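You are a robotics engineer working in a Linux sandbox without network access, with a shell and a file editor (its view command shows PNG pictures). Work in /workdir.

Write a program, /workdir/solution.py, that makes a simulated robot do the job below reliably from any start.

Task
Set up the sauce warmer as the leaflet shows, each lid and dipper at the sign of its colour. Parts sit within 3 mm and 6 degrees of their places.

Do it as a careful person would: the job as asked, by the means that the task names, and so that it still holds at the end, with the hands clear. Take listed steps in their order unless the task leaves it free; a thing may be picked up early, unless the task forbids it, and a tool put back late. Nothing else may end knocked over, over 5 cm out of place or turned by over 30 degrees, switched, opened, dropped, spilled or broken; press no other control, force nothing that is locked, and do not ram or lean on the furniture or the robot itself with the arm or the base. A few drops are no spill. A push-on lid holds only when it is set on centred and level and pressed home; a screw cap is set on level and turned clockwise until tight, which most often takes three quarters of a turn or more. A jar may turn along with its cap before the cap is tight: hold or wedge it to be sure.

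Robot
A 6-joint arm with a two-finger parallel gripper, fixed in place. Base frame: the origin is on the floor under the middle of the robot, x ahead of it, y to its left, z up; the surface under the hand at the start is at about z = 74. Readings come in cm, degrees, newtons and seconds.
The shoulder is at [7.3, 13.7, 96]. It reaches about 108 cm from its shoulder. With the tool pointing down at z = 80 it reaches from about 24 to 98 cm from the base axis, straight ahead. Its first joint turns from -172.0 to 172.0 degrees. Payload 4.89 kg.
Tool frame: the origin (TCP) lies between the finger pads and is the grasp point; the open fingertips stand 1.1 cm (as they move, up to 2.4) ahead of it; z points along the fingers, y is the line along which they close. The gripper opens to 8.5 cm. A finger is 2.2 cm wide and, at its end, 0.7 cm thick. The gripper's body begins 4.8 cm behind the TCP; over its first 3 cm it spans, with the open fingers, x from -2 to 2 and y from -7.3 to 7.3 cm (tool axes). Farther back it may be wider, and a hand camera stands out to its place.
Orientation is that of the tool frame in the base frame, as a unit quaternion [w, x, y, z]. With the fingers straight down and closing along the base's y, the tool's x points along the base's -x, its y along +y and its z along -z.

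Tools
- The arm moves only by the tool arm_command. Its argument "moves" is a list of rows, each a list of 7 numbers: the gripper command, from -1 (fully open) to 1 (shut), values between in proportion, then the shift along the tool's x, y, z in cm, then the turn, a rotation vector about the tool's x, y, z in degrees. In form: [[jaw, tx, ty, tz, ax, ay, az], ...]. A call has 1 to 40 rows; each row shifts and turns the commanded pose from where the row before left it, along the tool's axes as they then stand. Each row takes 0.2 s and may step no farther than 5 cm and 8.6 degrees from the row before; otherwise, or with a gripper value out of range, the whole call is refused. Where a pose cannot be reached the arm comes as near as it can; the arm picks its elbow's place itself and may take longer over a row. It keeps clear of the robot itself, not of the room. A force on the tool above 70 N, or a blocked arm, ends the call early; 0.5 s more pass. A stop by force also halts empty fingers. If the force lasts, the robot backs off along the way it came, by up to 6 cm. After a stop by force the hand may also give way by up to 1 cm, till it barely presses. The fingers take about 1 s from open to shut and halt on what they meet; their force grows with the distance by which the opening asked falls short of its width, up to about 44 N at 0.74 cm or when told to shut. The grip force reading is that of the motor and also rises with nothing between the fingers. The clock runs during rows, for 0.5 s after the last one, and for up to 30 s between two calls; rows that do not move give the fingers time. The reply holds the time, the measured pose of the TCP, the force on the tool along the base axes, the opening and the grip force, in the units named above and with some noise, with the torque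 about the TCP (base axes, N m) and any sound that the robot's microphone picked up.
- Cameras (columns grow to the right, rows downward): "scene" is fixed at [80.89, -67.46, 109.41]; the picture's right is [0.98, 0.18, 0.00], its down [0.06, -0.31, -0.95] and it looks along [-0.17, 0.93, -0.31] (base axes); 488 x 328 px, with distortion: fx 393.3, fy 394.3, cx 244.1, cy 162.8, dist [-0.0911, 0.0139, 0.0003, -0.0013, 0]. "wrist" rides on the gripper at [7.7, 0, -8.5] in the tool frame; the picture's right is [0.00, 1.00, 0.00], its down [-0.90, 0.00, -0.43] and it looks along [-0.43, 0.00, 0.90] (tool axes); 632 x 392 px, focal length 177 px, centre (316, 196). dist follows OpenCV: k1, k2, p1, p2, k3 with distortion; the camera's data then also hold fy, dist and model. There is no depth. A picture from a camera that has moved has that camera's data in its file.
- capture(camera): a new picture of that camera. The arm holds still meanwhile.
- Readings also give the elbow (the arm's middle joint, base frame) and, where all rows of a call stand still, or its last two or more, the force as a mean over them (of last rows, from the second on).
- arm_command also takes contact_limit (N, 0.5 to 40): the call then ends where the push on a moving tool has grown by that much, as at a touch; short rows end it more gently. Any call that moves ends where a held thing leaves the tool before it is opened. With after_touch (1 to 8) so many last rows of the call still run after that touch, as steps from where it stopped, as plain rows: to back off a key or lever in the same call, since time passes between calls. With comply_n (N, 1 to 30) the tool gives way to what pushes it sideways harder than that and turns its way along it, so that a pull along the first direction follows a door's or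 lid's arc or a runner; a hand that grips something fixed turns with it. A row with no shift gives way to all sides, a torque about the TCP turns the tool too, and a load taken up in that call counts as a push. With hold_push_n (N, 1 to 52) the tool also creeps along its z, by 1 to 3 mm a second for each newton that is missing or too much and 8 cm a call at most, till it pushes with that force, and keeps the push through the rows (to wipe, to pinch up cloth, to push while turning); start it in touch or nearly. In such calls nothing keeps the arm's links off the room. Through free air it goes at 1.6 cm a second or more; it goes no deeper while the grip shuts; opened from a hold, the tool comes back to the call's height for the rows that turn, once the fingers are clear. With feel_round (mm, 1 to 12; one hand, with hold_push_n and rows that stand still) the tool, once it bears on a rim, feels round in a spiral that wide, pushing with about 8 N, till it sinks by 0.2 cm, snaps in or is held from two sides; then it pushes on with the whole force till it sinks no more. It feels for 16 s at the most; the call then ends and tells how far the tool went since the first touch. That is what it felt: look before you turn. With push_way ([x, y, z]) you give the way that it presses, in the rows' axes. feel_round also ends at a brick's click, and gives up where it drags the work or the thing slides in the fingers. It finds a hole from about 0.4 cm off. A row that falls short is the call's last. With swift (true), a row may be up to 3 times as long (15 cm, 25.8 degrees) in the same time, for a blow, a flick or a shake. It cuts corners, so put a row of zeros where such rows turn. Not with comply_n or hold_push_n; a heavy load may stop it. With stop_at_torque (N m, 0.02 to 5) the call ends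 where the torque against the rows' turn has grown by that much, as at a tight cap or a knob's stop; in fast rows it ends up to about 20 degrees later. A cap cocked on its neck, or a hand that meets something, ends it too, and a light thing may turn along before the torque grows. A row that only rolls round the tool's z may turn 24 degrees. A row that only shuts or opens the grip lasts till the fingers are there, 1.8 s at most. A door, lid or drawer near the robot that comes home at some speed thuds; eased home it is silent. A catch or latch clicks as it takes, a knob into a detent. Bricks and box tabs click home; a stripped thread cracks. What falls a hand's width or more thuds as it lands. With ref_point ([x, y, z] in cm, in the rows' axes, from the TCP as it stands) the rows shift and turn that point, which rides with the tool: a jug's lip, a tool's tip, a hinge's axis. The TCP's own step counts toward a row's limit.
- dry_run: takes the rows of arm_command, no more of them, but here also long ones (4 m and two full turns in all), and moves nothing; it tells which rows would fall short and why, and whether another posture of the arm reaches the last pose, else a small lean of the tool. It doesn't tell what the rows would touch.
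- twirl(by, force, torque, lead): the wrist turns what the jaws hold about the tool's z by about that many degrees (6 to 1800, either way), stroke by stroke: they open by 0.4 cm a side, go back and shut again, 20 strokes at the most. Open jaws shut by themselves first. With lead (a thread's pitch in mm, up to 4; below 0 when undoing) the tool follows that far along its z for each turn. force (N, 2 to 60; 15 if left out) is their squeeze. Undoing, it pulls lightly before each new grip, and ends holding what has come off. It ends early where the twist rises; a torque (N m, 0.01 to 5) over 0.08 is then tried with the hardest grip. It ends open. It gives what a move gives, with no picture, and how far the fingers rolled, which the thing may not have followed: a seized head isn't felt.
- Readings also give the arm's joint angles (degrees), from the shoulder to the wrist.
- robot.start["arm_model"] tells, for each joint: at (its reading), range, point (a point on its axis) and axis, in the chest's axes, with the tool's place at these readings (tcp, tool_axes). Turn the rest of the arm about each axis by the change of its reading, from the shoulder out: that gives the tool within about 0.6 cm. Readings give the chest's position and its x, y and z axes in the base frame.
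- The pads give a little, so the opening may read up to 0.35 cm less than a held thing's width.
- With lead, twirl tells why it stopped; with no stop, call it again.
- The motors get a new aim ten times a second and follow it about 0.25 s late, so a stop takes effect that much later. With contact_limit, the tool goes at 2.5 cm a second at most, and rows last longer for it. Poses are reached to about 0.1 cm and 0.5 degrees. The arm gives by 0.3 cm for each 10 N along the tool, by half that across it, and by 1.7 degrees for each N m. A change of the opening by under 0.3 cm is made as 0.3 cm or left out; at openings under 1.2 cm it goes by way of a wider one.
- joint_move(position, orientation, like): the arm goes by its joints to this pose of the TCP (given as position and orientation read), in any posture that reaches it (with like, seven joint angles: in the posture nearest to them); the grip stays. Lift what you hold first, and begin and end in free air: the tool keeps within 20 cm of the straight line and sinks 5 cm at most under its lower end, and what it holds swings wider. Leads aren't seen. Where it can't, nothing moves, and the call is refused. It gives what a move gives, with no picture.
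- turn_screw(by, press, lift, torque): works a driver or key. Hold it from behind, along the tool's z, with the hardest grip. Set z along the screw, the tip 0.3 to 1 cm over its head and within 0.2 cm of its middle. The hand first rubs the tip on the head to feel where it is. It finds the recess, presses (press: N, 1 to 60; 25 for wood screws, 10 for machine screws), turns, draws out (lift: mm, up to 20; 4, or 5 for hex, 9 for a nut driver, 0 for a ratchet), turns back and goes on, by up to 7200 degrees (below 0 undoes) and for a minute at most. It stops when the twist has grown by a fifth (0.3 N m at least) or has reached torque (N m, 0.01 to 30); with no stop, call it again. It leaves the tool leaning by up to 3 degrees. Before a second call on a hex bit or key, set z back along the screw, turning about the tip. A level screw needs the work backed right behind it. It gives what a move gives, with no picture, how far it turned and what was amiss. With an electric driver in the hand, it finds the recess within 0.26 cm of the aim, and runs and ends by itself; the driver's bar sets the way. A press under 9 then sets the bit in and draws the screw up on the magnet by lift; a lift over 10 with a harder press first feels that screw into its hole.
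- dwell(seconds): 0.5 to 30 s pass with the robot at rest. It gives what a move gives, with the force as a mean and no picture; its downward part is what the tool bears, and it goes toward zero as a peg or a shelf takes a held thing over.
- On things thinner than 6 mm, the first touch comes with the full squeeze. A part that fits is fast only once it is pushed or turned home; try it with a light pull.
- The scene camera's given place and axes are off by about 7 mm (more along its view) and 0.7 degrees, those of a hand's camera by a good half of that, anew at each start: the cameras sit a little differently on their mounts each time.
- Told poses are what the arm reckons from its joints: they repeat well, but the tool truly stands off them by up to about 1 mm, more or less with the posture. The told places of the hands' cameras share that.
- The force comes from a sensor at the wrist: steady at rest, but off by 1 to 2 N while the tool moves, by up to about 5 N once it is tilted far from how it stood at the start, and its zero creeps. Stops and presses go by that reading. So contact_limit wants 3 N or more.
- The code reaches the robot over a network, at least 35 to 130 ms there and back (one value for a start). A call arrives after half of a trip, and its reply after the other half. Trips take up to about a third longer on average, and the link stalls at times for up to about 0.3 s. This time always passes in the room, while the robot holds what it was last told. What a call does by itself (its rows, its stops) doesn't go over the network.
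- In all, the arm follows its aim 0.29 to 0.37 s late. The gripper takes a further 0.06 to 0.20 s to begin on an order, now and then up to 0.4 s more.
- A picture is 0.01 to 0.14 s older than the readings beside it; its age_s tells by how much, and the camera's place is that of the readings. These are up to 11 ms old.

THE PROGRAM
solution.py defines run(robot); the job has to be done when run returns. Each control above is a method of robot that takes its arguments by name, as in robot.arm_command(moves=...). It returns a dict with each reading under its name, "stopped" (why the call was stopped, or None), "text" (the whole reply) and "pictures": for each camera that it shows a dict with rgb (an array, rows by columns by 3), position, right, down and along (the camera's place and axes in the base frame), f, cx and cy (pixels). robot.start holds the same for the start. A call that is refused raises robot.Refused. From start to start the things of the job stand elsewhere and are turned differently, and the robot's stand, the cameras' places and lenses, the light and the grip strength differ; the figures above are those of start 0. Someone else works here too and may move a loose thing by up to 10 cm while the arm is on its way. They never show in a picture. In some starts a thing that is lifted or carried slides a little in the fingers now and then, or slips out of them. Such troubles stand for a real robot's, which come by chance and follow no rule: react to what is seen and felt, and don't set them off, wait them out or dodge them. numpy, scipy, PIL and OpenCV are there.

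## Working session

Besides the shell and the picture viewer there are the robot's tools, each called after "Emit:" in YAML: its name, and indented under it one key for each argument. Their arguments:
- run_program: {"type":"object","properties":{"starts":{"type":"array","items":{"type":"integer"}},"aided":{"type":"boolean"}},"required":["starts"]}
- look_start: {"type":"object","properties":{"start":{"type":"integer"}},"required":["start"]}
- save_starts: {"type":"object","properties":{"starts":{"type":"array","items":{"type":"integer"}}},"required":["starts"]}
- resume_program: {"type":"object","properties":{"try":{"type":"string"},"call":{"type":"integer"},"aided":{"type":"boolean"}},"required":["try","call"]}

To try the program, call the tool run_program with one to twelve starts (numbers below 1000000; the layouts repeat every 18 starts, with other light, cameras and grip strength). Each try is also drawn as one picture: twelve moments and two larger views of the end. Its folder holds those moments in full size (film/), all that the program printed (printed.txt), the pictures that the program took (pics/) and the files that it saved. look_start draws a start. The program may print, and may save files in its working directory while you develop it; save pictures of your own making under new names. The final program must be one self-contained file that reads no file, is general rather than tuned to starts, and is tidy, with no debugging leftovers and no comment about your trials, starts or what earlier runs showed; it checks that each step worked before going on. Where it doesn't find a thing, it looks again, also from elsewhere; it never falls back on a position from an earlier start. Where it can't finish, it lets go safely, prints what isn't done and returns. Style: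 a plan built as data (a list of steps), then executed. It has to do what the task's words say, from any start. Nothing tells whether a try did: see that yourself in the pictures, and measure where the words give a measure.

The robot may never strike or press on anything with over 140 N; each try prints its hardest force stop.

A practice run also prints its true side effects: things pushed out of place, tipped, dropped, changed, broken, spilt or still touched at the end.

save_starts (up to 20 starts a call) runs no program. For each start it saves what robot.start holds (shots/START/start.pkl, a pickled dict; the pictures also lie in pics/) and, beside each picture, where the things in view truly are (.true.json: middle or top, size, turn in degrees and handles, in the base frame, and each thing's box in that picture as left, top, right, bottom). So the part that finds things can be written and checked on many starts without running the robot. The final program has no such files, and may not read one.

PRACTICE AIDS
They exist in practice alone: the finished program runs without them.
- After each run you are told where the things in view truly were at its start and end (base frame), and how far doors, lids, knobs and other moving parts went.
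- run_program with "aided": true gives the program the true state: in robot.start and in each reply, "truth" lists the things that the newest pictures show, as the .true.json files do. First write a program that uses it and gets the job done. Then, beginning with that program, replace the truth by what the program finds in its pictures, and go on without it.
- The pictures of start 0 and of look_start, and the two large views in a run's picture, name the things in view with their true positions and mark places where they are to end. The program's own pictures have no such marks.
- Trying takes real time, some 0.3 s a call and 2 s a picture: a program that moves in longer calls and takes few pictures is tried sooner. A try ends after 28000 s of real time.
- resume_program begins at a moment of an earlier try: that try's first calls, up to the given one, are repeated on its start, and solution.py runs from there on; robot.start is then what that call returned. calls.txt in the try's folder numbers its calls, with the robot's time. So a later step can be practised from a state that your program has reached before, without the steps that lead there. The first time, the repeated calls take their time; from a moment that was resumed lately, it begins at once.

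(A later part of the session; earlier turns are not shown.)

```bash
cd /workdir; cat src/d_*.py src/e_*.py
```

```text
# ------------------------------------------------------------------------------------ vision

def ramp(values, zero, one):
    return np.clip((values - zero) / (one - zero), 0, 1)


def sample(image, pixels):
    """Interpolated values of an image at an array of pixels of shape (n, m, 2)."""
    return cv2.remap(image, pixels.astype(np.float32), None, cv2.INTER_LINEAR,
                     borderMode=cv2.BORDER_REPLICATE)


class Mount:
    """How the hand camera truly sits, as a pose in the frame of the camera as it is told."""

    def __init__(self):
        self.pose = np.eye(4)


class View:
    """One picture of the hand camera."""

    def __init__(self, picture, opening, mount):
        self.rgb, self.mount = picture["rgb"], mount
        self.focal, self.centre = picture["f"], np.array([picture["cx"], picture["cy"]]) - 0.5
        self.told = shift(picture["position"])
        axes = np.c_[picture["right"], picture["down"], picture["along"]]
        self.told[:3, :3] = Rotation.from_matrix(axes).as_matrix()
        self.free = self.mask_gripper(opening)
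        self.carried = []       # the (shape, pose) in the fingers, which hides things in this view alone

    def mask_gripper(self, opening):
        mask = np.zeros(self.rgb.shape[:2], np.uint8)
        to_camera = inverse(CAMERA_IN_TOOL @ self.mount.pose)
        for outline, half in finger_blocks(opening):
            corners = moved(to_camera, [(x, y, z) for y, z in outline for x in (-half, half)])
            pixels = corners[:, :2] / np.maximum(corners[:, 2:], 0.5) * self.focal + self.centre
            cv2.fillConvexPoly(mask, cv2.convexHull(np.int32(pixels.round())), 1)
        mask[[0, -1]] = mask[:, [0, -1]] = 1
        return ndimage.distance_transform_edt(mask == 0).astype(np.float32)

    @property
    def camera(self):
        return self.told @ self.mount.pose

    @property
    def eye(self):
        return self.camera[:3, 3]

    def tones(self):
        """The picture, smoothed, with edges in shade about as strong as edges in light."""
        smooth = cv2.GaussianBlur(self.rgb.astype(np.float32), (0, 0), 0.55)
        return np.log(smooth + 0.25 * np.median(smooth))

    @property
    def hsv(self):
        """Hue, saturation and brightness, without the cast that shows on the grey gripper."""
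        gripper = self.rgb[ndimage.binary_erosion(self.free == 0, iterations=8)].mean(0)
        balanced = np.float32(self.rgb * (gripper[1] / gripper / 255))
        return cv2.cvtColor(cv2.GaussianBlur(balanced, (0, 0), 0.7), cv2.COLOR_RGB2HSV)

    def colours(self):
        """For each colour, how well each pixel fits it."""
        hue, strength, light = cv2.split(self.hsv)

        def hued(middle, half):
            return ramp(abs(wrapped(hue - middle)), half + 5, half) * ramp(light, 0.06, 0.12)
        grey = ramp(strength, 0.27, 0.17)
        return {"red": hued(3, 13) * ramp(strength, 0.42, 0.55),
                "green": hued(118, 30) * ramp(strength, 0.22, 0.35),
                "yellow": hued(45, 7) * ramp(strength, 0.52, 0.64),
                "wood": hued(39, 7) * ramp(strength, 0.18, 0.26),
                "grey": grey, "white": grey * ramp(light / np.median(light), 0.9, 1.25)}

    def project(self, points):
        """Pixels and depths of points."""
        local = moved(inverse(self.camera), points)
        depth = np.maximum(local[..., 2], 0.01)
        return local[..., :2] / depth[..., None] * self.focal + self.centre, depth

    def directions(self, points, tangents):
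        """The pixels of edge points, and the ways along and across their edges in the picture."""
        pixels = self.project(points)[0]
        along = unit(self.project(points + 0.05 * tangents)[0] - pixels)
        return pixels, along, np.c_[-along[:, 1], along[:, 0]]

    def shows(self, pixels, margin=0):
        """Which pixels lie in the picture and off the gripper."""
        column = np.clip(pixels[..., 0].round(), 0, self.free.shape[1] - 1).astype(int)
        row = np.clip(pixels[..., 1].round(), 0, self.free.shape[0] - 1).astype(int)
        return self.free[row, column] > margin

    def sees(self, points, bodies):
        """Which points are in the picture and not behind any of the (shape, pose) bodies."""
        seen, eye = self.shows(self.project(points)[0]), self.eye
        ways = unit(points - eye)
        for shape, pose in [*bodies, *self.carried]:
            to_body = moved(pose, shape.middle) - eye
            near = seen & (norm(np.cross(ways, to_body)) < shape.radius)
            if near.any():
                to_shape = inverse(pose)
                seen[near] = ~shape.hides(moved(to_shape, points[near]), moved(to_shape, eye))
        return seen

    def edges_of(self, shape, pose, others):
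        """The visible edge points of a shape and their tangents, in the shape's frame."""
        points, tangents = shape.edges_from(moved(inverse(pose), self.eye))
        placed, turned = moved(pose, points), tangents @ pose[:3, :3].T
        pixels, _, across = self.directions(placed, turned)
        keep = norm(np.cross(unit(placed - self.eye), turned)) > 0.25
        keep &= self.shows(pixels + 3 * across) & self.shows(pixels - 3 * across)
        keep[keep] = self.sees(placed[keep], [(shape, pose), *others])
        _, apart = np.unique(pixels[keep] // 1.5 @ (1, 1000), return_index=True)
        return points[keep][apart], tangents[keep][apart]

    def measure(self, points, tangents, reach):
        """Looks across modelled edges for the picture's edges, as far as reach pixels.

        Gives for each point the offset found in pixels, how clear the edge is (0 to 1), and how
        fast the point's pixel crosses the edge when the point shifts along the base axes.
        """
        (pixels, along, across), depth = self.directions(points, tangents), self.project(points)[1]
        steps = np.arange(-round(2 * reach) - 2, round(2 * reach) + 3) / 2
        lines = pixels[:, None] + steps[:, None] * across[:, None]
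        before, middle, after = (sample(self.tones, lines + side * along[:, None])
                                 for side in (-1.2, 0, 1.2))
        profile = (before + middle + after) / 3
        slope = norm(profile[:, 2:] - profile[:, :-2])
        drift = norm(after - before)[:, 1:-1] / 2.4
        steps = steps[1:-1]
        peak = (slope[:, 1:-1] >= slope[:, 2:]) & (slope[:, 1:-1] > slope[:, :-2])
        clear = ramp(slope, 0.02, 0.1) * ramp(drift / (slope + 1e-6), 0.55, 0.25)
        merit = peak * (clear * np.sqrt(slope) * np.exp(-(steps / reach) ** 2))[:, 1:-1]
        rows, best = np.arange(len(points)), merit.argmax(1) + 1
        a, b, c = (slope[rows, best + k] for k in (-1, 0, 1))
        offset = steps[best] + 0.25 * np.clip((a - c) / np.minimum(a - 2 * b + c, -1e-9), -1, 1)
        rate = np.c_[across * self.focal, -(across * (pixels - self.centre)).sum(1)] / depth[:, None]
        return offset, clear[rows, best] * (merit.max(1) > 0), rate @ self.camera[:3, :3].T


def edge_equations(view, shape, pose, edges, reach):
    """Weighted equations for a small shift and turn of a shape about its middle, from one view."""
    points = moved(pose, edges[0])
    offset, clear, rate = view.measure(points, edges[1] @ pose[:3, :3].T, reach)
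    weight = np.sqrt(clear / (1 + (offset / (0.4 * reach)) ** 2))
    rate = rate * weight[:, None]
    arms = points - moved(pose, shape.middle)
    return np.c_[rate, np.radians(np.cross(arms, rate))], offset * weight, points


SURE = 0.33         # from this support on, a thing counts as found


def fit(shape, pose, views, others=(), give=(1, 1, 1, 10, 10, 10), reaches=(4, 3, 2, 1.5, 1.2),
        axes=np.eye(3)):
    """The pose near the given one at which the shape's edges meet those of the pictures.

    give tells how far it may be expected to shift and turn along and about the axes.
    """
    frame = np.kron(np.eye(2), axes)
    stiffness = frame @ np.diag(1 / np.square(give, dtype=float)) @ frame.T
    total = np.zeros(6)
    for reach in reaches:
        edges = [view.edges_of(shape, pose, others) for view in views]
        for _ in range(3):
            matrix, vector = stiffness.copy(), -stiffness @ total
            for view, seen in zip(views, edges):
                if len(seen[0]):
                    rows, offsets, _ = edge_equations(view, shape, pose, seen, reach)
                    matrix += rows.T @ rows / reach
                    vector += rows.T @ offsets / reach
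            step = np.linalg.solve(matrix, vector)
            total += step
            pose = nudged(pose, step[:3], step[3:], moved(pose, shape.middle))
    return pose


@dataclass(frozen=True)
class Match:
    """How well pictures bear out a shape at a pose: its edges and its colours, each from 0 to 1."""
    pose: np.ndarray
    edges: float
    colours: float
    shown: float        # how much of it the pictures would show, all added up

    @property
    def support(self):
        return self.edges * self.colours


def match(shape, pose, views, others=()):
    met, count, agreed = 0.0, 0, {colour: [] for colour in shape.patches}
    for view in views:
        points, tangents = view.edges_of(shape, pose, others)
        if len(points):
            offset, clear, _ = view.measure(moved(pose, points), tangents @ pose[:3, :3].T, 1.5)
            met += (clear * ramp(abs(offset), 1.4, 0.6)).sum()
            count += len(points)
        for colour, patch in shape.patches.items():
            patch = moved(pose, patch)
            patch = patch[view.sees(patch, others)]
            if len(patch):
                agreed[colour] += list(sample(view.colours[colour], view.project(patch)[0][None])[0])
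    coloured = min((np.mean(values) for values in agreed.values() if values), default=1.0)
    return Match(pose, met / (count + 10), ramp(coloured, 0.15, 0.65), count / len(shape.points))


def slide(shape, pose, view, tool):
    """Of all poses that a slide between the finger pads can give, the one with the strongest edges."""
    points, tangents = view.edges_of(shape, pose, ())
    some = slice(None, None, len(points) // 60 + 1)
    points, tangents = moved(pose, points[some]), tangents[some] @ pose[:3, :3].T
    across = view.directions(points, tangents)[2] / 2
    offsets = np.mgrid[-1.2:1.21:0.06, 0:1, -1.2:1.51:0.1].reshape(3, -1).T @ tool[:3, :3].T
    best = (-np.inf, pose)
    for turn in np.arange(-24, 24.1, 0.75) if len(points) else ():
        turned = nudged(np.eye(4), turn=turn * tool[:3, 1], about=tool[:3, 3])
        pixels, _ = view.project(moved(turned, points) + offsets[:, None])
        slope = norm(sample(view.tones, pixels + across) - sample(view.tones, pixels - across))
        merit = np.where(view.shows(pixels), np.tanh(slope / 0.15), 0.3).mean(1)
        merit -= 0.07 * np.hypot(norm(offsets) / 0.5, turn / 5) ** 0.7 + 0.2 * np.maximum(offsets[:, 2], 0)
        if merit.max() > best[0]:
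            best = merit.max(), shift(offsets[merit.argmax()]) @ turned @ pose
    return best[1]


def calibrate(mount, shape, pose, views):
    """Finds how the camera sits on the hand from views of one shape; gives the shape's pose."""
    stiffness = np.diag(1 / np.square([3, 3, 3, 1, 1, 10] + [0.5] * 6))
    for reach in (7, 6, 5, 4, 3, 2, 1.5, 1.2, 1.2):
        edges = [view.edges_of(shape, pose, ()) for view in views]
        for _ in range(4):
            matrix, vector = stiffness.copy(), np.zeros(12)
            for view, seen in zip(views, edges):
                rows, offsets, points = edge_equations(view, shape, pose, seen, reach)
                axes, rate = view.camera[:3, :3], rows[:, :3]
                rows = np.c_[rows, -rate @ axes, -np.radians(np.cross(points - view.eye, rate)) @ axes]
                matrix += rows.T @ rows
                vector += rows.T @ offsets
            step = np.linalg.solve(matrix, vector)
            pose = nudged(pose, step[:3], step[3:6], moved(pose, shape.middle))
            mount.pose = mount.pose @ shift(step[6:9]) @ spin(step[9:])
    return pose


class Sweep:
    """Level slices through a region, each holding the edges and colours that views see there.

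    Only what truly lies in a slice falls on the same cells from all views, so sliding a shape's
    level edges over the slices finds it without a first guess.
    """

    def __init__(self, views, frame, low, high, cell=0.25):
        self.views, self.frame, self.cell = views, frame, cell
        x, y = np.meshgrid(*[np.arange(a, b, cell) for a, b in zip(low, high)])
        self.grid, self.slices = np.dstack([x, y, 0 * x]), {}

    def slice(self, level):
        if level not in self.slices:
            points = np.float32(moved(self.frame, self.grid + 2 * level * self.cell * Z))
            sums, weights = {}, 0.03
            for view in self.views:
                pixels, _ = view.project(points)
                ways = points - view.eye
                nearness = 120 * self.cell * ways[..., 2] / (ways ** 2).sum(-1)
                weight = np.float32(view.shows(pixels, 4) * np.square(nearness ** 2))
                tones = sample(view.tones, pixels)
                dx, dy = (cv2.Sobel(tones, -1, *order, scale=1 / 8) for order in ((1, 0), (0, 1)))
                xx, yy, xy = (np.einsum("ijk,ijk->ij", a, b) for a, b in ((dx, dx), (dy, dy), (dx, dy)))
                layers = {name: sample(image, pixels) for name, image in view.colours.items()}
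                layers.update(cos=(xx - yy) / (xx + yy + 0.003), sin=2 * xy / (xx + yy + 0.003))
                for name, layer in layers.items():
                    sums[name] = sums.get(name, 0) + layer * weight
                weights += weight
            self.slices[level] = {name: cv2.GaussianBlur(layer / weights, (0, 0), 0.6)
                                  for name, layer in sums.items()}
        return self.slices[level]

    def gather(self, name, points, weights, window):
        """For each cell of a window, the weighted mean of a layer at points laid out from it."""
        (top, bottom), (left, right) = window
        total = np.zeros((bottom - top, right - left), np.float32)
        for (x, y, level), weight in zip(np.rint(points / self.cell / (1, 1, 2)).astype(int), weights):
            row, column = max(top + y, 0), max(left + x, 0)
            part = self.slice(level)[name][row:max(bottom + y, 0), column:max(right + x, 0)]
            total[row - top - y:, column - left - x:][:len(part), :part.shape[1]] += float(weight) * part
        return total / len(points)

    def score(self, shape, lie, allowed):
        """The score at each allowed cell for a shape that lies in a given way over it."""
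        whole = [(0, size) for size in allowed.shape]
        score = allowed * np.min([self.gather(colour, moved(lie, patch), np.ones(len(patch)), whole)
                                  for colour, patch in shape.patches.items()], axis=0)
        score *= score > 0.2
        if score.any():
            window = [(cells.min(), cells.max() + 1) for cells in np.nonzero(score)]
            eye = moved(inverse(lie), 500 * Z)
            points, tangents = shape.edges_from(eye)
            tangents = tangents @ lie[:3, :3].T
            keep = np.flatnonzero((abs(tangents[:, 2]) < 0.7) & ~shape.hides(points, eye))
            keep = keep[::len(keep) // 200 + 1]
            points, doubled = moved(lie, points[keep]), 2 * np.arctan2(tangents[keep, 1], tangents[keep, 0])
            score[tuple(slice(*span) for span in window)] *= (
                0.15 - self.gather("cos", points, np.cos(doubled), window)
                - self.gather("sin", points, np.sin(doubled), window))
        return score

    def guesses(self, shape, lies, count, taken=()):
        """The likeliest poses of a shape whose middle is not over a (shape, pose) body in taken."""
        allowed = np.ones(self.grid.shape[:2], bool)
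        for body, pose in taken:
            local = moved(inverse(pose) @ self.frame, self.grid)
            if abs(pose[2, 2]) > 0.7:
                allowed &= ((local < body.bounds[0]) | (local > body.bounds[1]))[..., :2].any(-1)
        best, which = np.zeros(allowed.shape, np.float32), np.zeros(allowed.shape, int)
        for index, lie in enumerate(lies):
            score = self.score(shape, lie, allowed)
            which[score > best] = index
            best = np.maximum(best, score)
        rows, columns = np.nonzero((best == ndimage.maximum_filter(best, 7)) & (best > 0.04))
        around = cv2.dilate(best, np.uint8(abs(np.hypot(*np.mgrid[-5:6, -5:6]) - 4.5) < 0.6))
        order = np.argsort((0.85 * around - best)[rows, columns])[:count]       # peaks before ridges
        return [self.frame @ shift(self.grid[row, column]) @ lies[which[row, column]]
                for row, column in zip(rows[order], columns[order])]


def ways_to_lie(kind, turn, height):
    """Poses of a part at rest, headed every way, with its coloured spot over the origin."""
    shape, pose = kind.shape, spin(turn)
    spot = moved(pose, next(iter(shape.patches.values()))).mean(0)
    points = moved(pose, shape.outline)
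    pose = shift(-spot[0], -spot[1], height - points[:, 2].min()) @ pose
    upright = abs(pose[2, 2]) > 0.999
    if kind.symmetry == 0:
        turns = [0] if upright else np.arange(0, 360, 30 if pose[2, 2] > 0.9 else 15)
    else:
        step = min(15, 40 / norm((points - spot)[:, :2]).max())
        turns = np.arange(0, 360 / kind.symmetry if upright else 360, max(step, 3))
    return [spin(angle * Z) @ pose for angle in turns]


def overlaps(shape, pose, others):
    """Whether a shape's hull reaches well into that of one of the (shape, pose) bodies."""
    def inside(points, body):
        return (np.minimum(points - body.bounds[0], body.bounds[1] - points) > -0.3).all()
    for body, at in others:
        relative = inverse(at) @ pose
        if (body.distance(moved(relative, shape.outline)).min() < -0.25
                or inside(moved(relative, shape.middle), body)):
            return True
    return False


def fitted(shape, guess, views, others=(), **options):
    return match(shape, fit(shape, guess, views, others, **options), views, others)


def search(sweep, kind, rests, count, others, stand=None):
    """The matches of up to count parts of a kind that lie in one of the rests, the best first."""
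    candidates = []
    for turn, height in rests:
        for guess in sweep.guesses(kind.shape, ways_to_lie(kind, turn, height), count + 2, others):
            if not overlaps(kind.shape, guess, others):
                hiding = [*others, (stand, guess)] if stand else others
                candidates.append(fitted(kind.shape, guess, sweep.views, hiding, give=(1, 1, 0.2, 8, 8, 8)))
    found, others = [], list(others)
    for candidate in sorted(candidates, key=lambda candidate: -candidate.support):
        if (len(found) < count and candidate.support > SURE and candidate.shown > 0.3
                and not overlaps(kind.shape, candidate.pose, others)):
            found.append(candidate)
            others.append((kind.shape, candidate.pose))
    return found
```

```bash
cd /workdir; cat src/f_*.py src/g_*.py
```

```text
# --------------------------------------------------------------------------------------- arm

class Trouble(Exception):
    """Something did not go as planned; the step may be tried again."""


class Missing(Trouble):
    """Things are not where they were thought to be."""

    def __init__(self, things, reason=None):
        super().__init__(reason or "not where it was: " + ", ".join(thing.kind.name for thing in things))
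        self.things = things


def tool_pose(position, yaw, lean=(0, 0, 0)):
    """The tool pointing down, its camera behind it as seen along yaw, then leaned by a turn."""
    return shift(position) @ spin(lean) @ spin(yaw * Z) @ spin(180 * Y)


def yaw_and_lean(pose):
    lean = swing(-Z, pose[:3, 2])
    return heading(spin(-lean) @ pose @ spin(-180 * Y)), lean


def line(start, goal, step=3.0):
    """Poses along a straight move, a step apart at most."""
    offset, turn = goal[:3, 3] - start[:3, 3], spin_of(goal @ inverse(start))
    count = int(max(norm(offset) / step, norm(turn) / min(7.5, 4 * step))) + 1
    return [nudged(start, offset * k / count, turn * k / count) for k in range(1, count + 1)]


class Links:
    """The arm's inverse kinematics in the posture it starts in: elbow up, wrist outward."""

    def __init__(self, start):
        model = start["arm_model"]
        point, axis = np.array(model["point"]) + start["chest position"], np.array(model["axis"])
        sideways, tcp = axis[1], np.add(model["tcp"], start["chest position"])

        def in_plane(vector):
            return norm(vector - sideways * (vector @ sideways))
        self.shoulder = point[0]
        self.upper, self.fore = in_plane(point[3] - point[1]), in_plane(point[4] - point[3])
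        self.offset = (point[5] - point[0]) @ sideways
        self.hand = (tcp - point[5]) @ axis[6]
        self.knuckle = in_plane(tcp - self.hand * axis[6] - point[5])

    def solve(self, pose):
        """For a tool pose: room left to the arm's limits, last joint angle, points along the arm."""
        along = pose[:3, 2]
        wrist = pose[:3, 3] - self.hand * along - self.shoulder
        turn = np.arctan2(wrist[1], wrist[0]) - np.arcsin(min(1, self.offset / np.hypot(*wrist[:2])))
        out, sideways = np.array([np.cos(turn), np.sin(turn), 0]), np.array([-np.sin(turn), np.cos(turn), 0])
        back = unit(cross(sideways, along))
        joint = wrist + self.knuckle * back
        forearm_end = joint - self.offset * sideways
        span = norm(forearm_end)
        roll = np.degrees(np.arctan2(cross(back, pose[:3, 0]) @ along, back @ pose[:3, 0]))
        room = min(self.upper + self.fore - 1.0 - span, span - 18.0, forearm_end @ out - 5.0,
                   (168 - abs(roll)) / 3, (60 - abs(angle_between(sideways, along) - 90)) / 3)
        foot = (self.upper ** 2 - self.fore ** 2 + span ** 2) / (2 * span)
        elbow = unit(forearm_end) * foot + cross(unit(forearm_end), sideways) * np.sqrt(
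            max(self.upper ** 2 - foot ** 2, 0))
        points = [wrist, (wrist + joint) / 2, joint, (joint + forearm_end) / 2,
                  *np.linspace(forearm_end, elbow, 6)]
        return room, roll, np.array(points) + self.shoulder


class Arm:
    """The robot's controls in terms of poses, and its latest readings."""

    def __init__(self, robot):
        self.robot, self.links, self.mount = robot, Links(robot.start), Mount()
        self.jaw = -1.0
        self.note(robot.start)

    def note(self, reply):
        w, x, y, z = reply["orientation"]
        self.pose = shift(reply["position"])
        self.pose[:3, :3] = Rotation.from_quat([x, y, z, w]).as_matrix()
        self.opening, self.force = reply["gripper_width"], np.array(reply["ft_force"])
        self.stopped = reply["stopped"]

    def rows(self, poses):
        steps = [inverse(a) @ b for a, b in itertools.pairwise([self.pose, *poses])]
        return [[self.jaw, *step[:3, 3].tolist(), *spin_of(step).tolist()] for step in steps]

    def can_follow(self, poses):
        some = poses[::-(len(poses) // 40 + 1)][::-1]
        return "fall short" not in self.robot.dry_run(moves=self.rows(some))["text"]

    def follow(self, poses, **options):
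        """Goes through poses that lie a row apart. Tells whether it got through without a stop."""
        rows = self.rows(poses)
        for first in range(0, len(rows), 40):
            self.note(self.robot.arm_command(moves=rows[first:first + 40], **options))
            if self.stopped:
                return False
        return True

    def glide(self, *legs, **options):
        """Goes straight from goal to goal, each given with its step. Tells whether it got through."""
        poses = [self.pose]
        for goal, step in legs:
            poses += [*line(poses[-1], goal, step), goal]
        return self.follow(poses[1:], **options)

    def settle(self, goal, points):
        """Goes to a pose near by, again and again till some points of the tool are well in line."""
        for _ in range(4):
            if norm((moved(self.pose, points) - moved(goal, points)) * (1, 1, 0.3)).max() < 0.06:
                break
            if not self.glide((goal, 0.5)):
                raise Trouble(f"the arm was stopped: {self.stopped}")

    def set_opening(self, opening):
        self.jaw = float(np.clip(1 - 2 * opening / FULL_OPENING, -1, 1))
        self.follow([self.pose, self.pose])

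    def look(self):
        picture = self.robot.capture(camera="wrist")["pictures"]["wrist"]
        return View(picture, self.opening, self.mount)


# ---------------------------------------------------------------------------------- planning

AMPLE = 3.0         # clearances beyond this are not told apart
BACK_OFF = 6.0      # from here, along its axis, the tool goes straight in to a grasp
HOVER = 1.0         # a part is lined up this far over the mouth of its seat
LINK_RADIUS = 6.0


@dataclass(eq=False)
class Thing:
    kind: Kind
    pose: np.ndarray
    place: np.ndarray = None        # where it sits in the frame of the warmer's base, once it does
    handled: bool = False

    @property
    def middle(self):
        return moved(self.pose, self.kind.shape.middle)


@dataclass(frozen=True, eq=False)
class Transfer:
    """A part's pose and its goal, each turned as suits the grasp."""
    cost: float
    thing: Thing
    grasp: Grasp
    source: np.ndarray
    goal: np.ndarray


def raised(pose, by):
    return shift(0, 0, by) @ pose


def way_in(pose, grasp):
    """The corners of the tool's way to a grasp of a part at a pose."""
    tool = pose @ grasp.first
    beside = tool @ shift(grasp.sidle, 0, 0)
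    return [beside @ shift(0, 0, -BACK_OFF), beside, tool]


def way_out(pose, grasp):
    """The corners of the tool's way as it lifts a part."""
    return [pose @ tool for tool in grasp.wedging[1:]] + [
        raised(pose @ grasp.tool, by) for by in ((5,) if grasp.wedging else (2, 4))]


def clearance(balls, bodies):
    """The least distance from balls (rows of x, y, z, radius) to (shape, pose) bodies."""
    least = AMPLE
    low, high = (balls[:, :3] - balls[:, 3:]).min(0), (balls[:, :3] + balls[:, 3:]).max(0)
    for shape, pose in bodies:
        middle = moved(pose, shape.middle)
        if norm(middle - np.clip(middle, low, high)) < shape.radius + least:
            local = (balls[:, :3] - pose[:3, 3]) @ pose[:3, :3]
            near = np.maximum(shape.bounds[0] - local, local - shape.bounds[1]).max(1) < least + balls[:, 3]
            if near.any():
                least = min(least, (shape.distance(local[near]) - balls[near, 3]).min())
    return least


def placed(balls, poses):
    return np.vstack([np.c_[moved(pose, balls[:, :3]), balls[:, 3]] for pose in poses])


class World:
    """What stands where, and the grasps and routes that keep clear of it."""

    def __init__(self, links):
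        self.links, self.things, self.stands = links, [], {}
        self.board = shift(0, 0, TABLE_HEIGHT + BOARD_THICKNESS)
        self.furniture = []
        self.load = self.grasp = None       # the thing in the hand, which is not among the things
        self.pedestal = blocks((0, 0, 34, 27, 0, 80), (6, 0, 17, 17, 80, 104))

    def bodies(self, *but):
        return [(thing.kind.shape, thing.pose) for thing in self.things if thing not in but] + [
            *self.stands.values()]

    def obstacles(self, *but):
        """All that the hand could hit; the robot's own pedestal comes last."""
        return [*self.bodies(*but), *((shape, self.board) for shape in self.furniture),
                (self.pedestal, np.eye(4))]

    @property
    def carried(self):
        """The shape in the hand and its pose in the tool's frame, if there is one."""
        return self.load and (self.load.kind.shape, inverse(self.grasp.tool))

    def relocate(self, thing, pose):
        """Notes a thing's new pose; what is seated on it, or still holds it up, goes along."""
        change = pose @ inverse(thing.pose)
        for other in self.things:
            if other is thing or (thing.kind.name == "base" and other.place is not None):
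                other.pose = change @ other.pose
        if thing.kind.stand and not thing.handled:
            self.stands[thing] = thing.kind.stand, pose

    def hand_clearance(self, poses, opening, bodies, load=None):
        """The clearance of the hand, of a (shape, pose) load in it and of the arm at tool poses."""
        solved = [self.links.solve(pose) for pose in poses]
        if min(room for room, _, _ in solved) < 0:
            return -1.0
        balls = hand_balls(round(opening, 1))
        if load:
            balls = np.vstack([balls, np.insert(moved(load[1], load[0].outline), 3, 0.1, axis=1)])
        links = np.insert(np.vstack([points for _, _, points in solved]), 3, LINK_RADIUS, axis=1)
        return min(clearance(placed(balls, poses), bodies), clearance(links, bodies[:-1]))

    def cheapest(self, poses, grasp, clear, near, limit):
        """(cost, pose) for the pose of a part at which a grasp is best, or None."""
        roll_now, ranked, best = self.links.solve(near)[1], [], None
        for pose in poses:
            tool = pose @ grasp.tool
            room, roll, _ = self.links.solve(tool)
            lean = angle_between(tool[:3, 2], -Z)
            if room > 0 and lean < 70:
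                ranked.append((lean / 50 + ramp(room, 4, 0) + abs(roll - roll_now) / 500, pose))
        for cost, pose in sorted(ranked, key=lambda pair: pair[0]):
            if cost >= limit:
                break
            room = clear(pose)
            cost += 5 * ramp(room, 1.3, 0) ** 2
            if room > 0.12 and cost < limit:
                limit, best = cost, (cost, pose)
        return best

    def pick_clearance(self, thing, grasp, pose):
        own, (far, beside, tool) = [(thing.kind.shape, pose)], way_in(pose, grasp)
        way = [tool, beside, beside @ shift(0, 0, -2), beside @ shift(0, 0, -4), far]
        if clearance(placed(hand_balls(round(grasp.opening, 1)), way), own) < min(
                0.15, (grasp.opening - grasp.width) / 4):
            return -1.0
        out, obstacles = way_out(pose, grasp), self.obstacles(thing)
        return min(self.hand_clearance([*way, raised(far, 3), raised(far, 7)], grasp.opening, obstacles),
                   self.hand_clearance([*out, raised(out[-1], 3)], grasp.width, obstacles))

    def place_clearance(self, thing, grasp, goal):
        tool = raised(goal @ grasp.tool, thing.kind.drop)
        way = [tool @ shift(0, 0, -by) for by in (0, 2, 4, BACK_OFF)] + [raised(tool, by) for by in (2, 5, 9)]
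        allowance = 1.0 if thing.kind.drop else 0.0     # these fingertips end just over the plate
        return min(self.hand_clearance(way[:1], grasp.opening, self.obstacles(thing)) * (1 + 5 * allowance),
                   self.hand_clearance(way[1:], grasp.opening, self.obstacles(thing)))

    def best_goal(self, thing, grasp, goals, near, limit=np.inf):
        return self.cheapest(goals, grasp, functools.partial(self.place_clearance, thing, grasp), near, limit)

    def transfer(self, thing, goals, near, tried=()):
        """The best way to take a part to one of some poses, or None; tried grasps come last."""
        best, limit, sources = None, np.inf, thing.kind.equivalents(thing.pose)
        costs = {grasp: grasp.cost + 1.5 * tried.count(grasp) for grasp in thing.kind.grasps}
        for grasp, cost in sorted(costs.items(), key=lambda pair: pair[1]):
            pick = cost < limit and self.cheapest(
                sources, grasp, functools.partial(self.pick_clearance, thing, grasp), near, limit - cost)
            put = pick and self.best_goal(thing, grasp, goals, pick[1] @ grasp.tool, limit - cost - pick[0])
            if put:
                limit = cost + pick[0] + put[0]
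                best = Transfer(limit, thing, grasp, pick[1], put[1])
        return best

    def free_spots(self, thing):
        """Places on the board with room round them, those in easy reach first."""
        spots, bodies = [], self.bodies(thing)
        for x, y in itertools.product(range(-36, 37, 3), range(-11, 12, 3)):
            spot = self.board @ shift(x, y, 0)
            room = min(11, *(shape.distance(moved(inverse(pose), [spot[:3, 3] + Z]))[0]
                             for shape, pose in bodies))
            reach = norm((spot[:3, 3] - self.links.shoulder)[:2])
            spots.append((abs(reach - 60) / 8 + abs(y) / 8 - room, spot))
        chosen = []
        for _, spot in sorted(spots, key=lambda pair: pair[0]):
            if len(chosen) < 3 and all(gap(spot, other)[0] > 10 for other in chosen):
                chosen.append(spot)
        return chosen

    def resting_poses(self, thing, turn, spot):
        """Poses, headed every way, in which a part can lie at a spot without touching anything."""
        shape, pose = thing.kind.shape, spin(turn)
        pose = shift(-moved(pose, shape.middle) * (1, 1, 0) - moved(pose, shape.outline)[:, 2].min() * Z) @ pose
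        poses = [spot @ spin(yaw * Z) @ pose for yaw in range(0, 360, 20)]
        return [pose for pose in poses
                if clearance(np.insert(moved(pose, shape.outline), 3, 0, axis=1), self.bodies(thing)) > 1.5
                and (abs(moved(inverse(self.board) @ pose, shape.outline)[:, :2]) < BOARD_SIZE / 2 - 1).all()]

    def detour(self, thing, near, tried=()):
        """A transfer to a free spot, where a part stands more upright or is easier to stand up."""
        kind, tilt = thing.kind, angle_between(thing.pose[:3, 2], Z)
        for spot in self.free_spots(thing):
            for turn in [0 * X] + [turn for turn in kind.tumbles if 0 < norm(turn) < tilt - 45]:
                transfer = self.transfer(thing, self.resting_poses(thing, turn, spot), near, tried)
                if transfer:
                    return transfer
            upright, pose = self.resting_poses(thing, 0 * X, spot), thing.pose
            goals = []
            for goal in self.resting_poses(thing, spin_of(inverse(self.board) @ pose), spot)[::2]:
                thing.pose = goal
                onward = self.transfer(thing, upright[::2], near)
                goals += [(onward.cost, goal)] if onward else []
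            thing.pose = pose
            for slack in (0.5, np.inf):
                transfer = goals and self.transfer(
                    thing, [goal for cost, goal in goals if cost < min(goals, key=lambda g: g[0])[0] + slack],
                    near, tried)
                if transfer:
                    return transfer
        return None

    def traverse(self, start, goal, curved):
        """Poses a row apart; the wrist turns the way in which its last joint has room."""
        ends = np.array([start[:3, 3], goal[:3, 3]]) - self.links.shoulder
        bearings, radii = np.degrees(np.arctan2(ends[:, 1], ends[:, 0])), norm(ends[:, :2])
        (yaw, lean), (last_yaw, last_lean) = yaw_and_lean(start), yaw_and_lean(goal)
        turn = bearings[1] - bearings[0] - (self.links.solve(goal)[1] - self.links.solve(start)[1])
        turn += wrapped(last_yaw - yaw - turn)
        length = norm(ends[1] - ends[0]) * (1.3 if curved else 1)
        count = int(max(length / 3.5, (abs(turn) + norm(last_lean - lean)) / 7.5)) + 1
        poses = []
        for part in np.arange(1, count + 1) / count:
            mix = np.array([1 - part, part])
            at = moved(spin(mix @ bearings * Z), (mix @ radii, 0, mix @ ends[:, 2])) if curved else mix @ ends
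            poses.append(tool_pose(at + self.links.shoulder, yaw + part * turn, mix @ [lean, last_lean]))
        return poses

    def above(self, pose, height):
        """A tool pose at a height: straight over one or, if that is out of reach, back along its axis."""
        rise = height - pose[2, 3]
        if self.links.solve(raised(pose, rise))[0] > 0:
            return raised(pose, rise)
        return pose @ shift(0, 0, rise / pose[2, 2])

    def routes(self, start, goal, opening, bodies, load=None):
        """Lists of poses that lead up, across and down to a goal, the lowest that are clear first."""
        margin, floor = 1.5 if load else 2.5, max(start[2, 3], goal[2, 3])
        for height, curved in itertools.product(floor + np.arange(0, 36, 2.5), (False, True)):
            first, last = self.above(start, height), self.above(goal, height)
            across = self.traverse(first, last, curved)
            if all(self.hand_clearance(across[k::4], opening, bodies, load) > margin
                   for k in range(min(4, len(across)))):
                yield [*line(start, first), first, *across, last, *line(last, goal), goal]
```

```bash
cd /workdir; cat src/h_*.py src/m_*.py src/p_*.py src/r_*.py
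```

```text
def travel(arm, world, goal):
    """Takes the hand, and what it holds, to a pose by a clear route."""
    routes = world.routes(arm.pose, goal, arm.opening, world.obstacles(), world.carried)
    route = next(filter(arm.can_follow, itertools.islice(routes, 8)), None)
    if route is None:
        raise Trouble("there is no clear route")
    if not arm.follow(route):
        raise Trouble(f"the arm was stopped on its way: {arm.stopped}")


# ----------------------------------------------------------------------------------- looking

RESTING = (0.1, 0.1, 0.03, 0.5, 0.5, 1.5)         # how a thing may have moved on what it rests on


class Scout:
    """Looks for things with the hand camera, and keeps the world's account of them true."""

    def __init__(self, arm, world):
        self.arm, self.world, self.kinds, self.base = arm, world, make_kinds(), None

    def look_at(self, spot, distance, turn=0, lean=0):
        """The view down on a point in the board's frame, in a list that is empty if none can be had."""
        world, arm = self.world, self.arm
        target, yaw = moved(world.board, spot), heading(world.board) + 90 + turn
        outward = cross(unit((target - arm.links.shoulder) * (1, 1, 0)), Z)
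        for back, tilt in itertools.product((0, 6, 12), (0, 10, -10, 20, -20, 30, -30, 40, 50)):
            pose = tool_pose(target, yaw, tilt * outward - lean * spin(yaw * Z)[:3, 1])
            pose = pose @ shift(-2, 0, -CAMERA_IN_TOOL[2, 3] - distance - back)
            if world.hand_clearance([pose], arm.opening, world.obstacles(), world.carried) > 2.7:
                with contextlib.suppress(Trouble):
                    travel(arm, world, pose)
                    view = arm.look()
                    view.carried = [(world.carried[0], arm.pose @ world.carried[1])] if world.load else []
                    return [view]
        return []

    def survey(self, xs, ys, distance=32):
        """Views down on a grid of points in the board's frame."""
        return [view for row, y in enumerate(ys) for x in xs[::(-1) ** row]
                for view in self.look_at((x, y, 0), distance)]

    def find_board(self):
        """Finds the board from high up, turning to either side until it shows; gives the views."""
        world, shape, views = self.world, board_shape(), []
        ahead = np.degrees(np.arctan2(self.arm.pose[1, 3], self.arm.pose[0, 3]))
        for bearing in ahead + np.array([0, 30, -30, 60, -60, 90, -90]):
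            travel(self.arm, world, tool_pose(moved(spin(bearing * Z), (48, 0, TABLE_HEIGHT + 48)), bearing))
            views.append(self.arm.look())
            if len(views) >= 3:
                sweep = Sweep(views, world.board, (-60, -110), (120, 110), 1.0)
                for guess in sweep.guesses(shape, [spin(yaw * Z) for yaw in range(0, 180, 2)], 1):
                    found = fitted(shape, guess, views, give=(5, 5, 0.1, 0.1, 0.1, 5), reaches=(6, 4, 3, 2))
                    if found.support > 0.1:
                        pose = found.pose
                        world.board = pose if pose[:2, 1] @ pose[:2, 3] > 0 else pose @ spin(180 * Z)
                        world.furniture = [table_shape()]
                        return views
        raise Trouble("the board is not to be seen")

    def find_base(self, views):
        """Finds the warmer's base, and on it how the camera truly sits; gives the near views."""
        world, kind = self.world, self.kinds["base"]
        for shifted in (0, 8, -8):
            if shifted:
                views += self.survey((shifted - 15, shifted + 15), (shifted, 0), 38)
            found = search(Sweep(views, world.board, (-45, -25), (45, 30), 0.4), kind, kind.rests, 1, [])
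            if found:
                x, y, _ = moved(inverse(world.board), found[0].pose[:3, 3])
                near = [view for turn, lean in ((0, -8), (-60, 15), (-120, 15), (0, 25), (60, 15), (120, 15))
                        for view in self.look_at((x, y - 1.5, DECK), 24, turn, lean)]
                pose = calibrate(self.arm.mount, kind.shape, found[0].pose, near + views)
                if match(kind.shape, pose, near).support > 0.5:
                    self.base = Thing(kind, pose)
                    world.things.append(self.base)
                    return near
                self.arm.mount.pose = np.eye(4)
        raise Trouble("the warmer's base is not to be seen")

    def search(self, sweep, kind, count, *but):
        """The poses of up to count parts of a kind, standing or else fallen over."""
        others = self.world.bodies(*but)
        found = search(sweep, kind, kind.rests, count, others, kind.stand)
        if len(found) < count:
            fallen = [(turn, height) for turn in kind.tumbles for height in (0, -BOARD_THICKNESS)]
            found = search(sweep, kind, [*kind.rests, *fallen], count, others)
        return [candidate.pose for candidate in found]

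    def find_all(self, wanted):
        """Finds the board, the base, the leaflet and the parts, whose kinds wanted counts."""
        world, board = self.world, board_shape()
        high = self.find_board()
        views = self.survey((-36, -12, 12, 36), (-11, 12))
        views += self.find_base(views)[1::2]
        world.board = fit(board, world.board, views, world.bodies(), give=(3, 3, 0.5, 0.1, 0.1, 3),
                          reaches=(6, 4, 3, 2, 1.5))
        world.board[2, 3] = self.base.pose[2, 3] - 0.1
        missing = wanted + collections.Counter(["leaflet"])
        for margin in (0, 10, 20):
            if margin:
                views += self.survey((-40 - margin, -20, 0, 20, 40 + margin), (-18, margin / 2 + 8), 30 + margin)
            sweep = Sweep(views, world.board, (-56 - margin, -22), (56 + margin, 38 + margin))
            coarse = Sweep(views + high, world.board, (-50, 10), (50, 70), 0.5)
            for name, kind in self.kinds.items():
                if missing[name]:
                    for pose in self.search(coarse if name == "leaflet" else sweep, kind, missing[name]):
                        world.things.append(Thing(kind, pose))
                        world.relocate(world.things[-1], pose)
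                        missing[name] -= 1
            if not missing.total():
                return
        raise Trouble("not to be seen: " + ", ".join(missing.elements()))

    def find_again(self, thing):
        """Looks for a thing round where it was, then farther off."""
        world, views = self.world, []
        stand = world.stands.pop(thing, None)
        x, y, _ = moved(inverse(world.board), thing.middle)
        for spread, distance in ((7, 29), (14, 34), (30, 38)):
            views += self.survey((x - spread, x + spread), np.clip((y - spread, y + spread), -20, 20), distance)
            reach = 2 * spread + thing.kind.shape.radius
            sweep = Sweep(views, world.board, (x - reach, max(y - reach, -24)), (x + reach, y + reach),
                          0.5 if thing.kind.shape.radius > 20 else 0.25)
            riders = [other for other in world.things if thing is self.base and other.place is not None]
            for pose in self.search(sweep, thing.kind, 1, thing, *riders):
                if stand:
                    world.stands[thing] = stand
                world.relocate(thing, pose)
                return
        raise Trouble(f"the {thing.kind.name} is not to be seen any more")

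    def refit(self, thing, views, give=RESTING):
        """Fits a thing to views near its known pose; tells whether it is there."""
        shape = thing.kind.shape
        found = fitted(shape, thing.pose, views, self.world.bodies(thing), give=give, reaches=(3, 2, 1.5, 1.2))
        there = found.support > SURE and norm(moved(found.pose, shape.middle) - thing.middle) < 0.6
        if there:
            self.world.relocate(thing, found.pose)
        return there

    def has_left(self, thing, view):
        """Whether a view shows a loose thing's spot well, and the thing not on it."""
        shape, others = thing.kind.shape, self.world.bodies(thing)
        if norm(thing.middle - view.eye) > 30 + shape.radius:
            return False
        found = fitted(shape, thing.pose, [view], others, give=RESTING, reaches=(3, 1.5))
        return found.shown > 0.25 and found.edges + 0.15 * found.colours < 0.3

    def confirm(self, thing, view):
        """Makes sure that a thing and the loose ones round it are where they were."""
        gone = [] if self.refit(thing, [view]) else [thing]
        gone += [other for other in self.world.things
                 if other is not thing and other.place is None and self.has_left(other, view)]
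        if gone:
            raise Missing(gone)


# ---------------------------------------------------------------------------------- handling

SQUEEZE = 0.8       # the fingers are told to close this much farther than the part is wide
ATTEMPTS = 10
TOLERANCE = (0.3, 6.0)


class Worker:
    """Carries out the steps of a plan."""

    def __init__(self, robot):
        self.arm = Arm(robot)
        self.world = World(self.arm.links)
        self.scout = Scout(self.arm, self.world)
        self.seated = {}        # step's name: the thing that was put there
        self.hold = None        # the load's pose in the tool's frame since it was gripped or last slid

    def tool_for(self, pose, over=0.0):
        """The tool's pose that holds the load some way over a pose."""
        return raised(pose @ self.world.grasp.tool, over)

    def holds(self):
        """Whether something keeps the fingers from closing as far as they are told to."""
        return self.arm.opening > max(self.world.grasp.width - SQUEEZE, 0) + 0.15

    def pick(self, transfer):
        """Goes to a part, looks at it from near by, grips it and lifts it."""
        arm, world, thing, grasp = self.arm, self.world, transfer.thing, transfer.grasp
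        thing.pose = transfer.source
        arm.set_opening(grasp.opening)
        travel(arm, world, way_in(thing.pose, grasp)[0])
        self.scout.confirm(thing, arm.look())
        far, beside, tool = way_in(thing.pose, grasp)
        if not arm.glide((far, 0.5), (beside, 0.4), (tool, 0.3), contact_limit=8):
            arm.glide((far, 1))
            raise Missing([thing], "the fingers met something")
        if grasp.wedging:
            arm.glide((raised(tool, -0.8), 0.1), contact_limit=3)
        arm.set_opening(grasp.width - SQUEEZE)
        world.things.remove(thing)
        world.load, world.grasp, self.hold = thing, grasp, inverse(grasp.tool)
        thing.place, thing.handled = None, True
        if not self.holds() or arm.opening > grasp.width + 0.4:
            self.release()
            raise Missing([thing], "the fingers did not close on it as they should")
        arm.glide(*[(pose, 0.5) for pose in way_out(thing.pose, grasp)])

    def check_hold(self):
        """Sees how the part now sits in the fingers; gives the view."""
        arm, world, kind = self.arm, self.world, self.world.load.kind
        if not self.holds():
            raise Trouble("it slipped out of the fingers")
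        view, shape = arm.look(), kind.in_hand or kind.shape
        if world.grasp.wedging:
            found = fitted(shape, arm.pose @ self.hold, [view], world.bodies(), give=(0.5, 0.5, 0.5, 5, 5, 5),
                           reaches=(10, 8, 6, 4, 3, 2, 1.5, 1.2))
            slid = True
        else:
            guess = slide(shape, arm.pose @ self.hold, view, arm.pose)
            slid = np.greater(gap(arm.pose @ self.hold, guess), (0.2, 2.5)).any()
            found = fitted(shape, guess if slid else arm.pose @ self.hold, [view], world.bodies(),
                           reaches=(2, 1.5, 1.2), give=(0.1, 0.03, 0.07, 0.5, 2, 0.5), axes=arm.pose[:3, :3])
        if found.edges < 0.15:
            raise Trouble("it is not to be seen in the fingers")
        if slid:
            self.hold = inverse(arm.pose) @ found.pose
        world.grasp = dataclasses.replace(world.grasp, tool=inverse(found.pose) @ arm.pose)
        view.carried = [(kind.shape, found.pose)]
        return view

    def release(self):
        """Opens the fingers and draws the hand back."""
        arm, world = self.arm, self.world
        world.load.pose = arm.pose @ inverse(world.grasp.tool)
        world.things.append(world.load)
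        world.load = None
        arm.set_opening(world.grasp.opening)
        arm.glide((arm.pose @ shift(0, 0, -2), 0.4), (arm.pose @ shift(0, 0, -BACK_OFF), 1.5))

    def seat(self, step):
        """The step's place, shifted and turned as far as the parts that carry it stand off theirs."""
        base, pose = self.scout.base.pose, self.scout.base.pose @ step.place
        due, found = [], []
        for carrier in map(self.seated.get, step.onto):
            anchor = np.clip((inverse(carrier.place) @ step.place)[:3, 3], *carrier.kind.shape.bounds)
            due.append(moved(base @ carrier.place, anchor) * (1, 1, 0))
            found.append(moved(carrier.pose, anchor) * (1, 1, 0))
        if not due:
            return pose
        return nudged(pose, np.mean(found, 0) - np.mean(due, 0), swing(due[-1] - due[0], found[-1] - found[0]))

    def choose_goal(self, goals):
        best = self.world.best_goal(self.world.load, self.world.grasp, goals, self.arm.pose)
        if best is None:
            raise Trouble("as it is held, it cannot be put down there")
        return best[1]

    def aim(self, step, turned):
        """The part's goal, as a view shows both the part and its seat."""
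        view = self.check_hold()
        self.scout.confirm(self.scout.base, view)
        for name in step.onto:
            self.scout.refit(self.seated[name], [view])
        return self.seat(step) @ turned

    def line_up(self, step, turned):
        """Brings the part just over its seat; gives its goal."""
        kind = self.world.load.kind
        self.arm.glide((self.tool_for(self.aim(step, turned), kind.entry + HOVER / 2), 0.5))
        goal = self.aim(step, turned)
        foot = kind.shape.outline[kind.shape.outline[:, 2] < 0.01]
        self.arm.settle(self.tool_for(goal, kind.entry + HOVER / 2), moved(self.world.carried[1], foot))
        return goal

    def lower(self, goal):
        """Lowers the part until it touches, or as far as the fingers have room."""
        depth = (self.tool_for(goal, self.world.load.kind.drop or -0.4) - self.arm.pose)[2, 3]
        self.arm.glide((raised(self.arm.pose, depth), 0.12), contact_limit=4)

    def is_home(self, goal):
        """Whether the part in the hand is down in its seat, by the arm's own reckoning."""
        kind = self.world.load.kind
        x, y, z = (self.arm.pose @ self.world.carried[1] - goal)[:3, 3]
        return np.hypot(x, y) < 0.4 and z - kind.drop < min(0.55 * kind.entry, 0.45)

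    def insert(self, step):
        """Carries the part to the step's place, lowers it into its seat and lets it go."""
        arm, thing, kind = self.arm, self.world.load, self.world.load.kind
        self.check_hold()
        goal = self.choose_goal(kind.equivalents(self.seat(step)))
        turned = inverse(self.seat(step)) @ goal
        travel(arm, self.world, self.tool_for(goal, kind.entry + 2 * HOVER))
        for attempt in range(4):
            goal = self.line_up(step, turned)
            self.lower(goal)
            if attempt and not self.is_home(goal):
                arm.follow([arm.pose] * 3, hold_push_n=8, feel_round=3, push_way=(-Z @ arm.pose[:3, :3]).tolist())
            if self.is_home(goal):
                self.release()
                thing.pose, thing.place, self.seated[step.name] = goal, step.place @ turned, thing
                return
            arm.glide((raised(arm.pose, (self.tool_for(goal, kind.entry + HOVER) - arm.pose)[2, 3]), 0.3))
        raise Trouble("it does not go into its seat")

    def set_down(self, goal):
        """Carries the part to a free spot and leaves it there."""
        thing = self.world.load
        self.check_hold()
        travel(self.arm, self.world, self.tool_for(goal, 2 * HOVER))
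        self.check_hold()
        self.arm.glide((self.tool_for(goal, HOVER), 0.5))
        self.lower(goal)
        self.release()
        if not self.scout.refit(thing, [self.arm.look()], (0.3, 0.3, 0.2, 5, 5, 5)):
            raise Missing([thing], "it did not stay as it was put down")

    def sits(self, step, views):
        """Whether views show the step's part within the tolerance of its place."""
        thing, scout = self.seated.get(step.name), self.scout
        if thing is None or thing.place is None:
            return False
        if not scout.refit(thing, views, (0.1, 0.1, 0.05, 1, 1, 3)):
            raise Missing([thing])
        off = inverse(scout.base.pose @ thing.place) @ thing.pose
        turn = norm(spin_of(off)) if thing.kind.symmetry else angle_between(off[:3, 2], Z)
        return norm(moved(off, thing.kind.shape.middle) - thing.kind.shape.middle) < TOLERANCE[0] and turn < TOLERANCE[1]

    def fetch(self, step, tried):
        """Picks up a part for the step or, if no grasp would bring it there, moves it to where one will."""
        world, kind, near = self.world, self.scout.kinds[step.kind], self.arm.pose
        things = [self.seated[step.name]] if step.name in self.seated else [
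            thing for thing in world.things if thing.kind is kind and thing not in self.seated.values()]
        goals = kind.equivalents(self.seat(step))
        direct = [transfer for thing in things if (transfer := world.transfer(thing, goals, near, tried))]
        transfer = min(direct, key=lambda option: option.cost) if direct else next(
            filter(None, (world.detour(thing, near, tried) for thing in things)), None)
        if transfer is None:
            raise Missing(things, "no grasp is clear")
        tried.append(transfer.grasp)
        self.pick(transfer)
        if not direct:
            self.set_down(transfer.goal)

    def attempt(self, step, tried):
        if not self.world.load:
            self.fetch(step, tried)
        if not self.world.load:
            return False
        self.insert(step)
        view = self.arm.look()
        self.scout.refit(self.scout.base, [view])
        return self.sits(step, [view])

    def recover(self, trouble):
        """Finds again what is no longer where it was."""
        lost = list(getattr(trouble, "things", []))
        if self.world.load and not self.holds():
            lost.append(self.world.load)
            self.release()
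        for thing in lost:
            self.scout.find_again(thing)

    def carry_out(self, step):
        """Tells whether the step's part sits in its place in the end."""
        tried, trouble = [], None
        for _ in range(ATTEMPTS):
            try:
                if trouble:
                    self.recover(trouble)
                trouble = None
                if self.attempt(step, tried):
                    return True
            except Trouble as error:
                print(f"{step.name}: {error}")
                trouble = error
        return False


# -------------------------------------------------------------------------------------- plan

@dataclass(frozen=True, eq=False)
class Step:
    """One part to put in its place, given in the frame of the warmer's base."""
    name: str
    kind: str
    place: np.ndarray
    onto: tuple = ()        # the steps whose parts carry this one; without any, the base does


def make_plan():
    """The leaflet's steps. Seen from the signs, its colours run yellow, green, red."""
    places = (("left", -PITCH, "yellow"), ("middle", 0, "green"), ("right", PITCH, "red"))
    plate_top = DECK + PANEL_HEIGHT + PLATE_THICKNESS
    pot_top = plate_top + RIM_THICKNESS
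    return [
        *(Step(f"{side} candle", "candle", shift(x, CANDLE_Y, DECK)) for side, x, _ in places),
        Step("left panel", "panel", shift(-PANEL_X, CANDLE_Y, DECK)),
        Step("right panel", "panel", shift(PANEL_X, CANDLE_Y, DECK)),
        Step("top plate", "plate", shift(0, CANDLE_Y, DECK + PANEL_HEIGHT), ("left panel", "right panel")),
        *(Step(f"{side} pot", "pot", shift(x, CANDLE_Y, pot_top - POT_HEIGHT), ("top plate",))
          for side, x, _ in places),
        *(Step(f"{colour} lid", f"{colour} lid", shift(x, CANDLE_Y, pot_top - LID_PLUG), (f"{side} pot",))
          for side, x, colour in places),
        *(Step(f"{colour} dipper", f"{colour} dipper", shift(x, DIPPER_Y, DECK)) for _, x, colour in places),
        *(Step(f"{colour} sign", f"{colour} sign", shift(x, SIGN_Y, DECK)) for _, x, colour in places)]




def run(robot):
    plan, worker = make_plan(), Worker(robot)
    worker.scout.find_all(collections.Counter(step.kind for step in plan))
    for step in plan:
        if not worker.carry_out(step):
            print("not done:", step.name)
            break
    worker.arm.glide((raised(worker.arm.pose, 15), 3))
```

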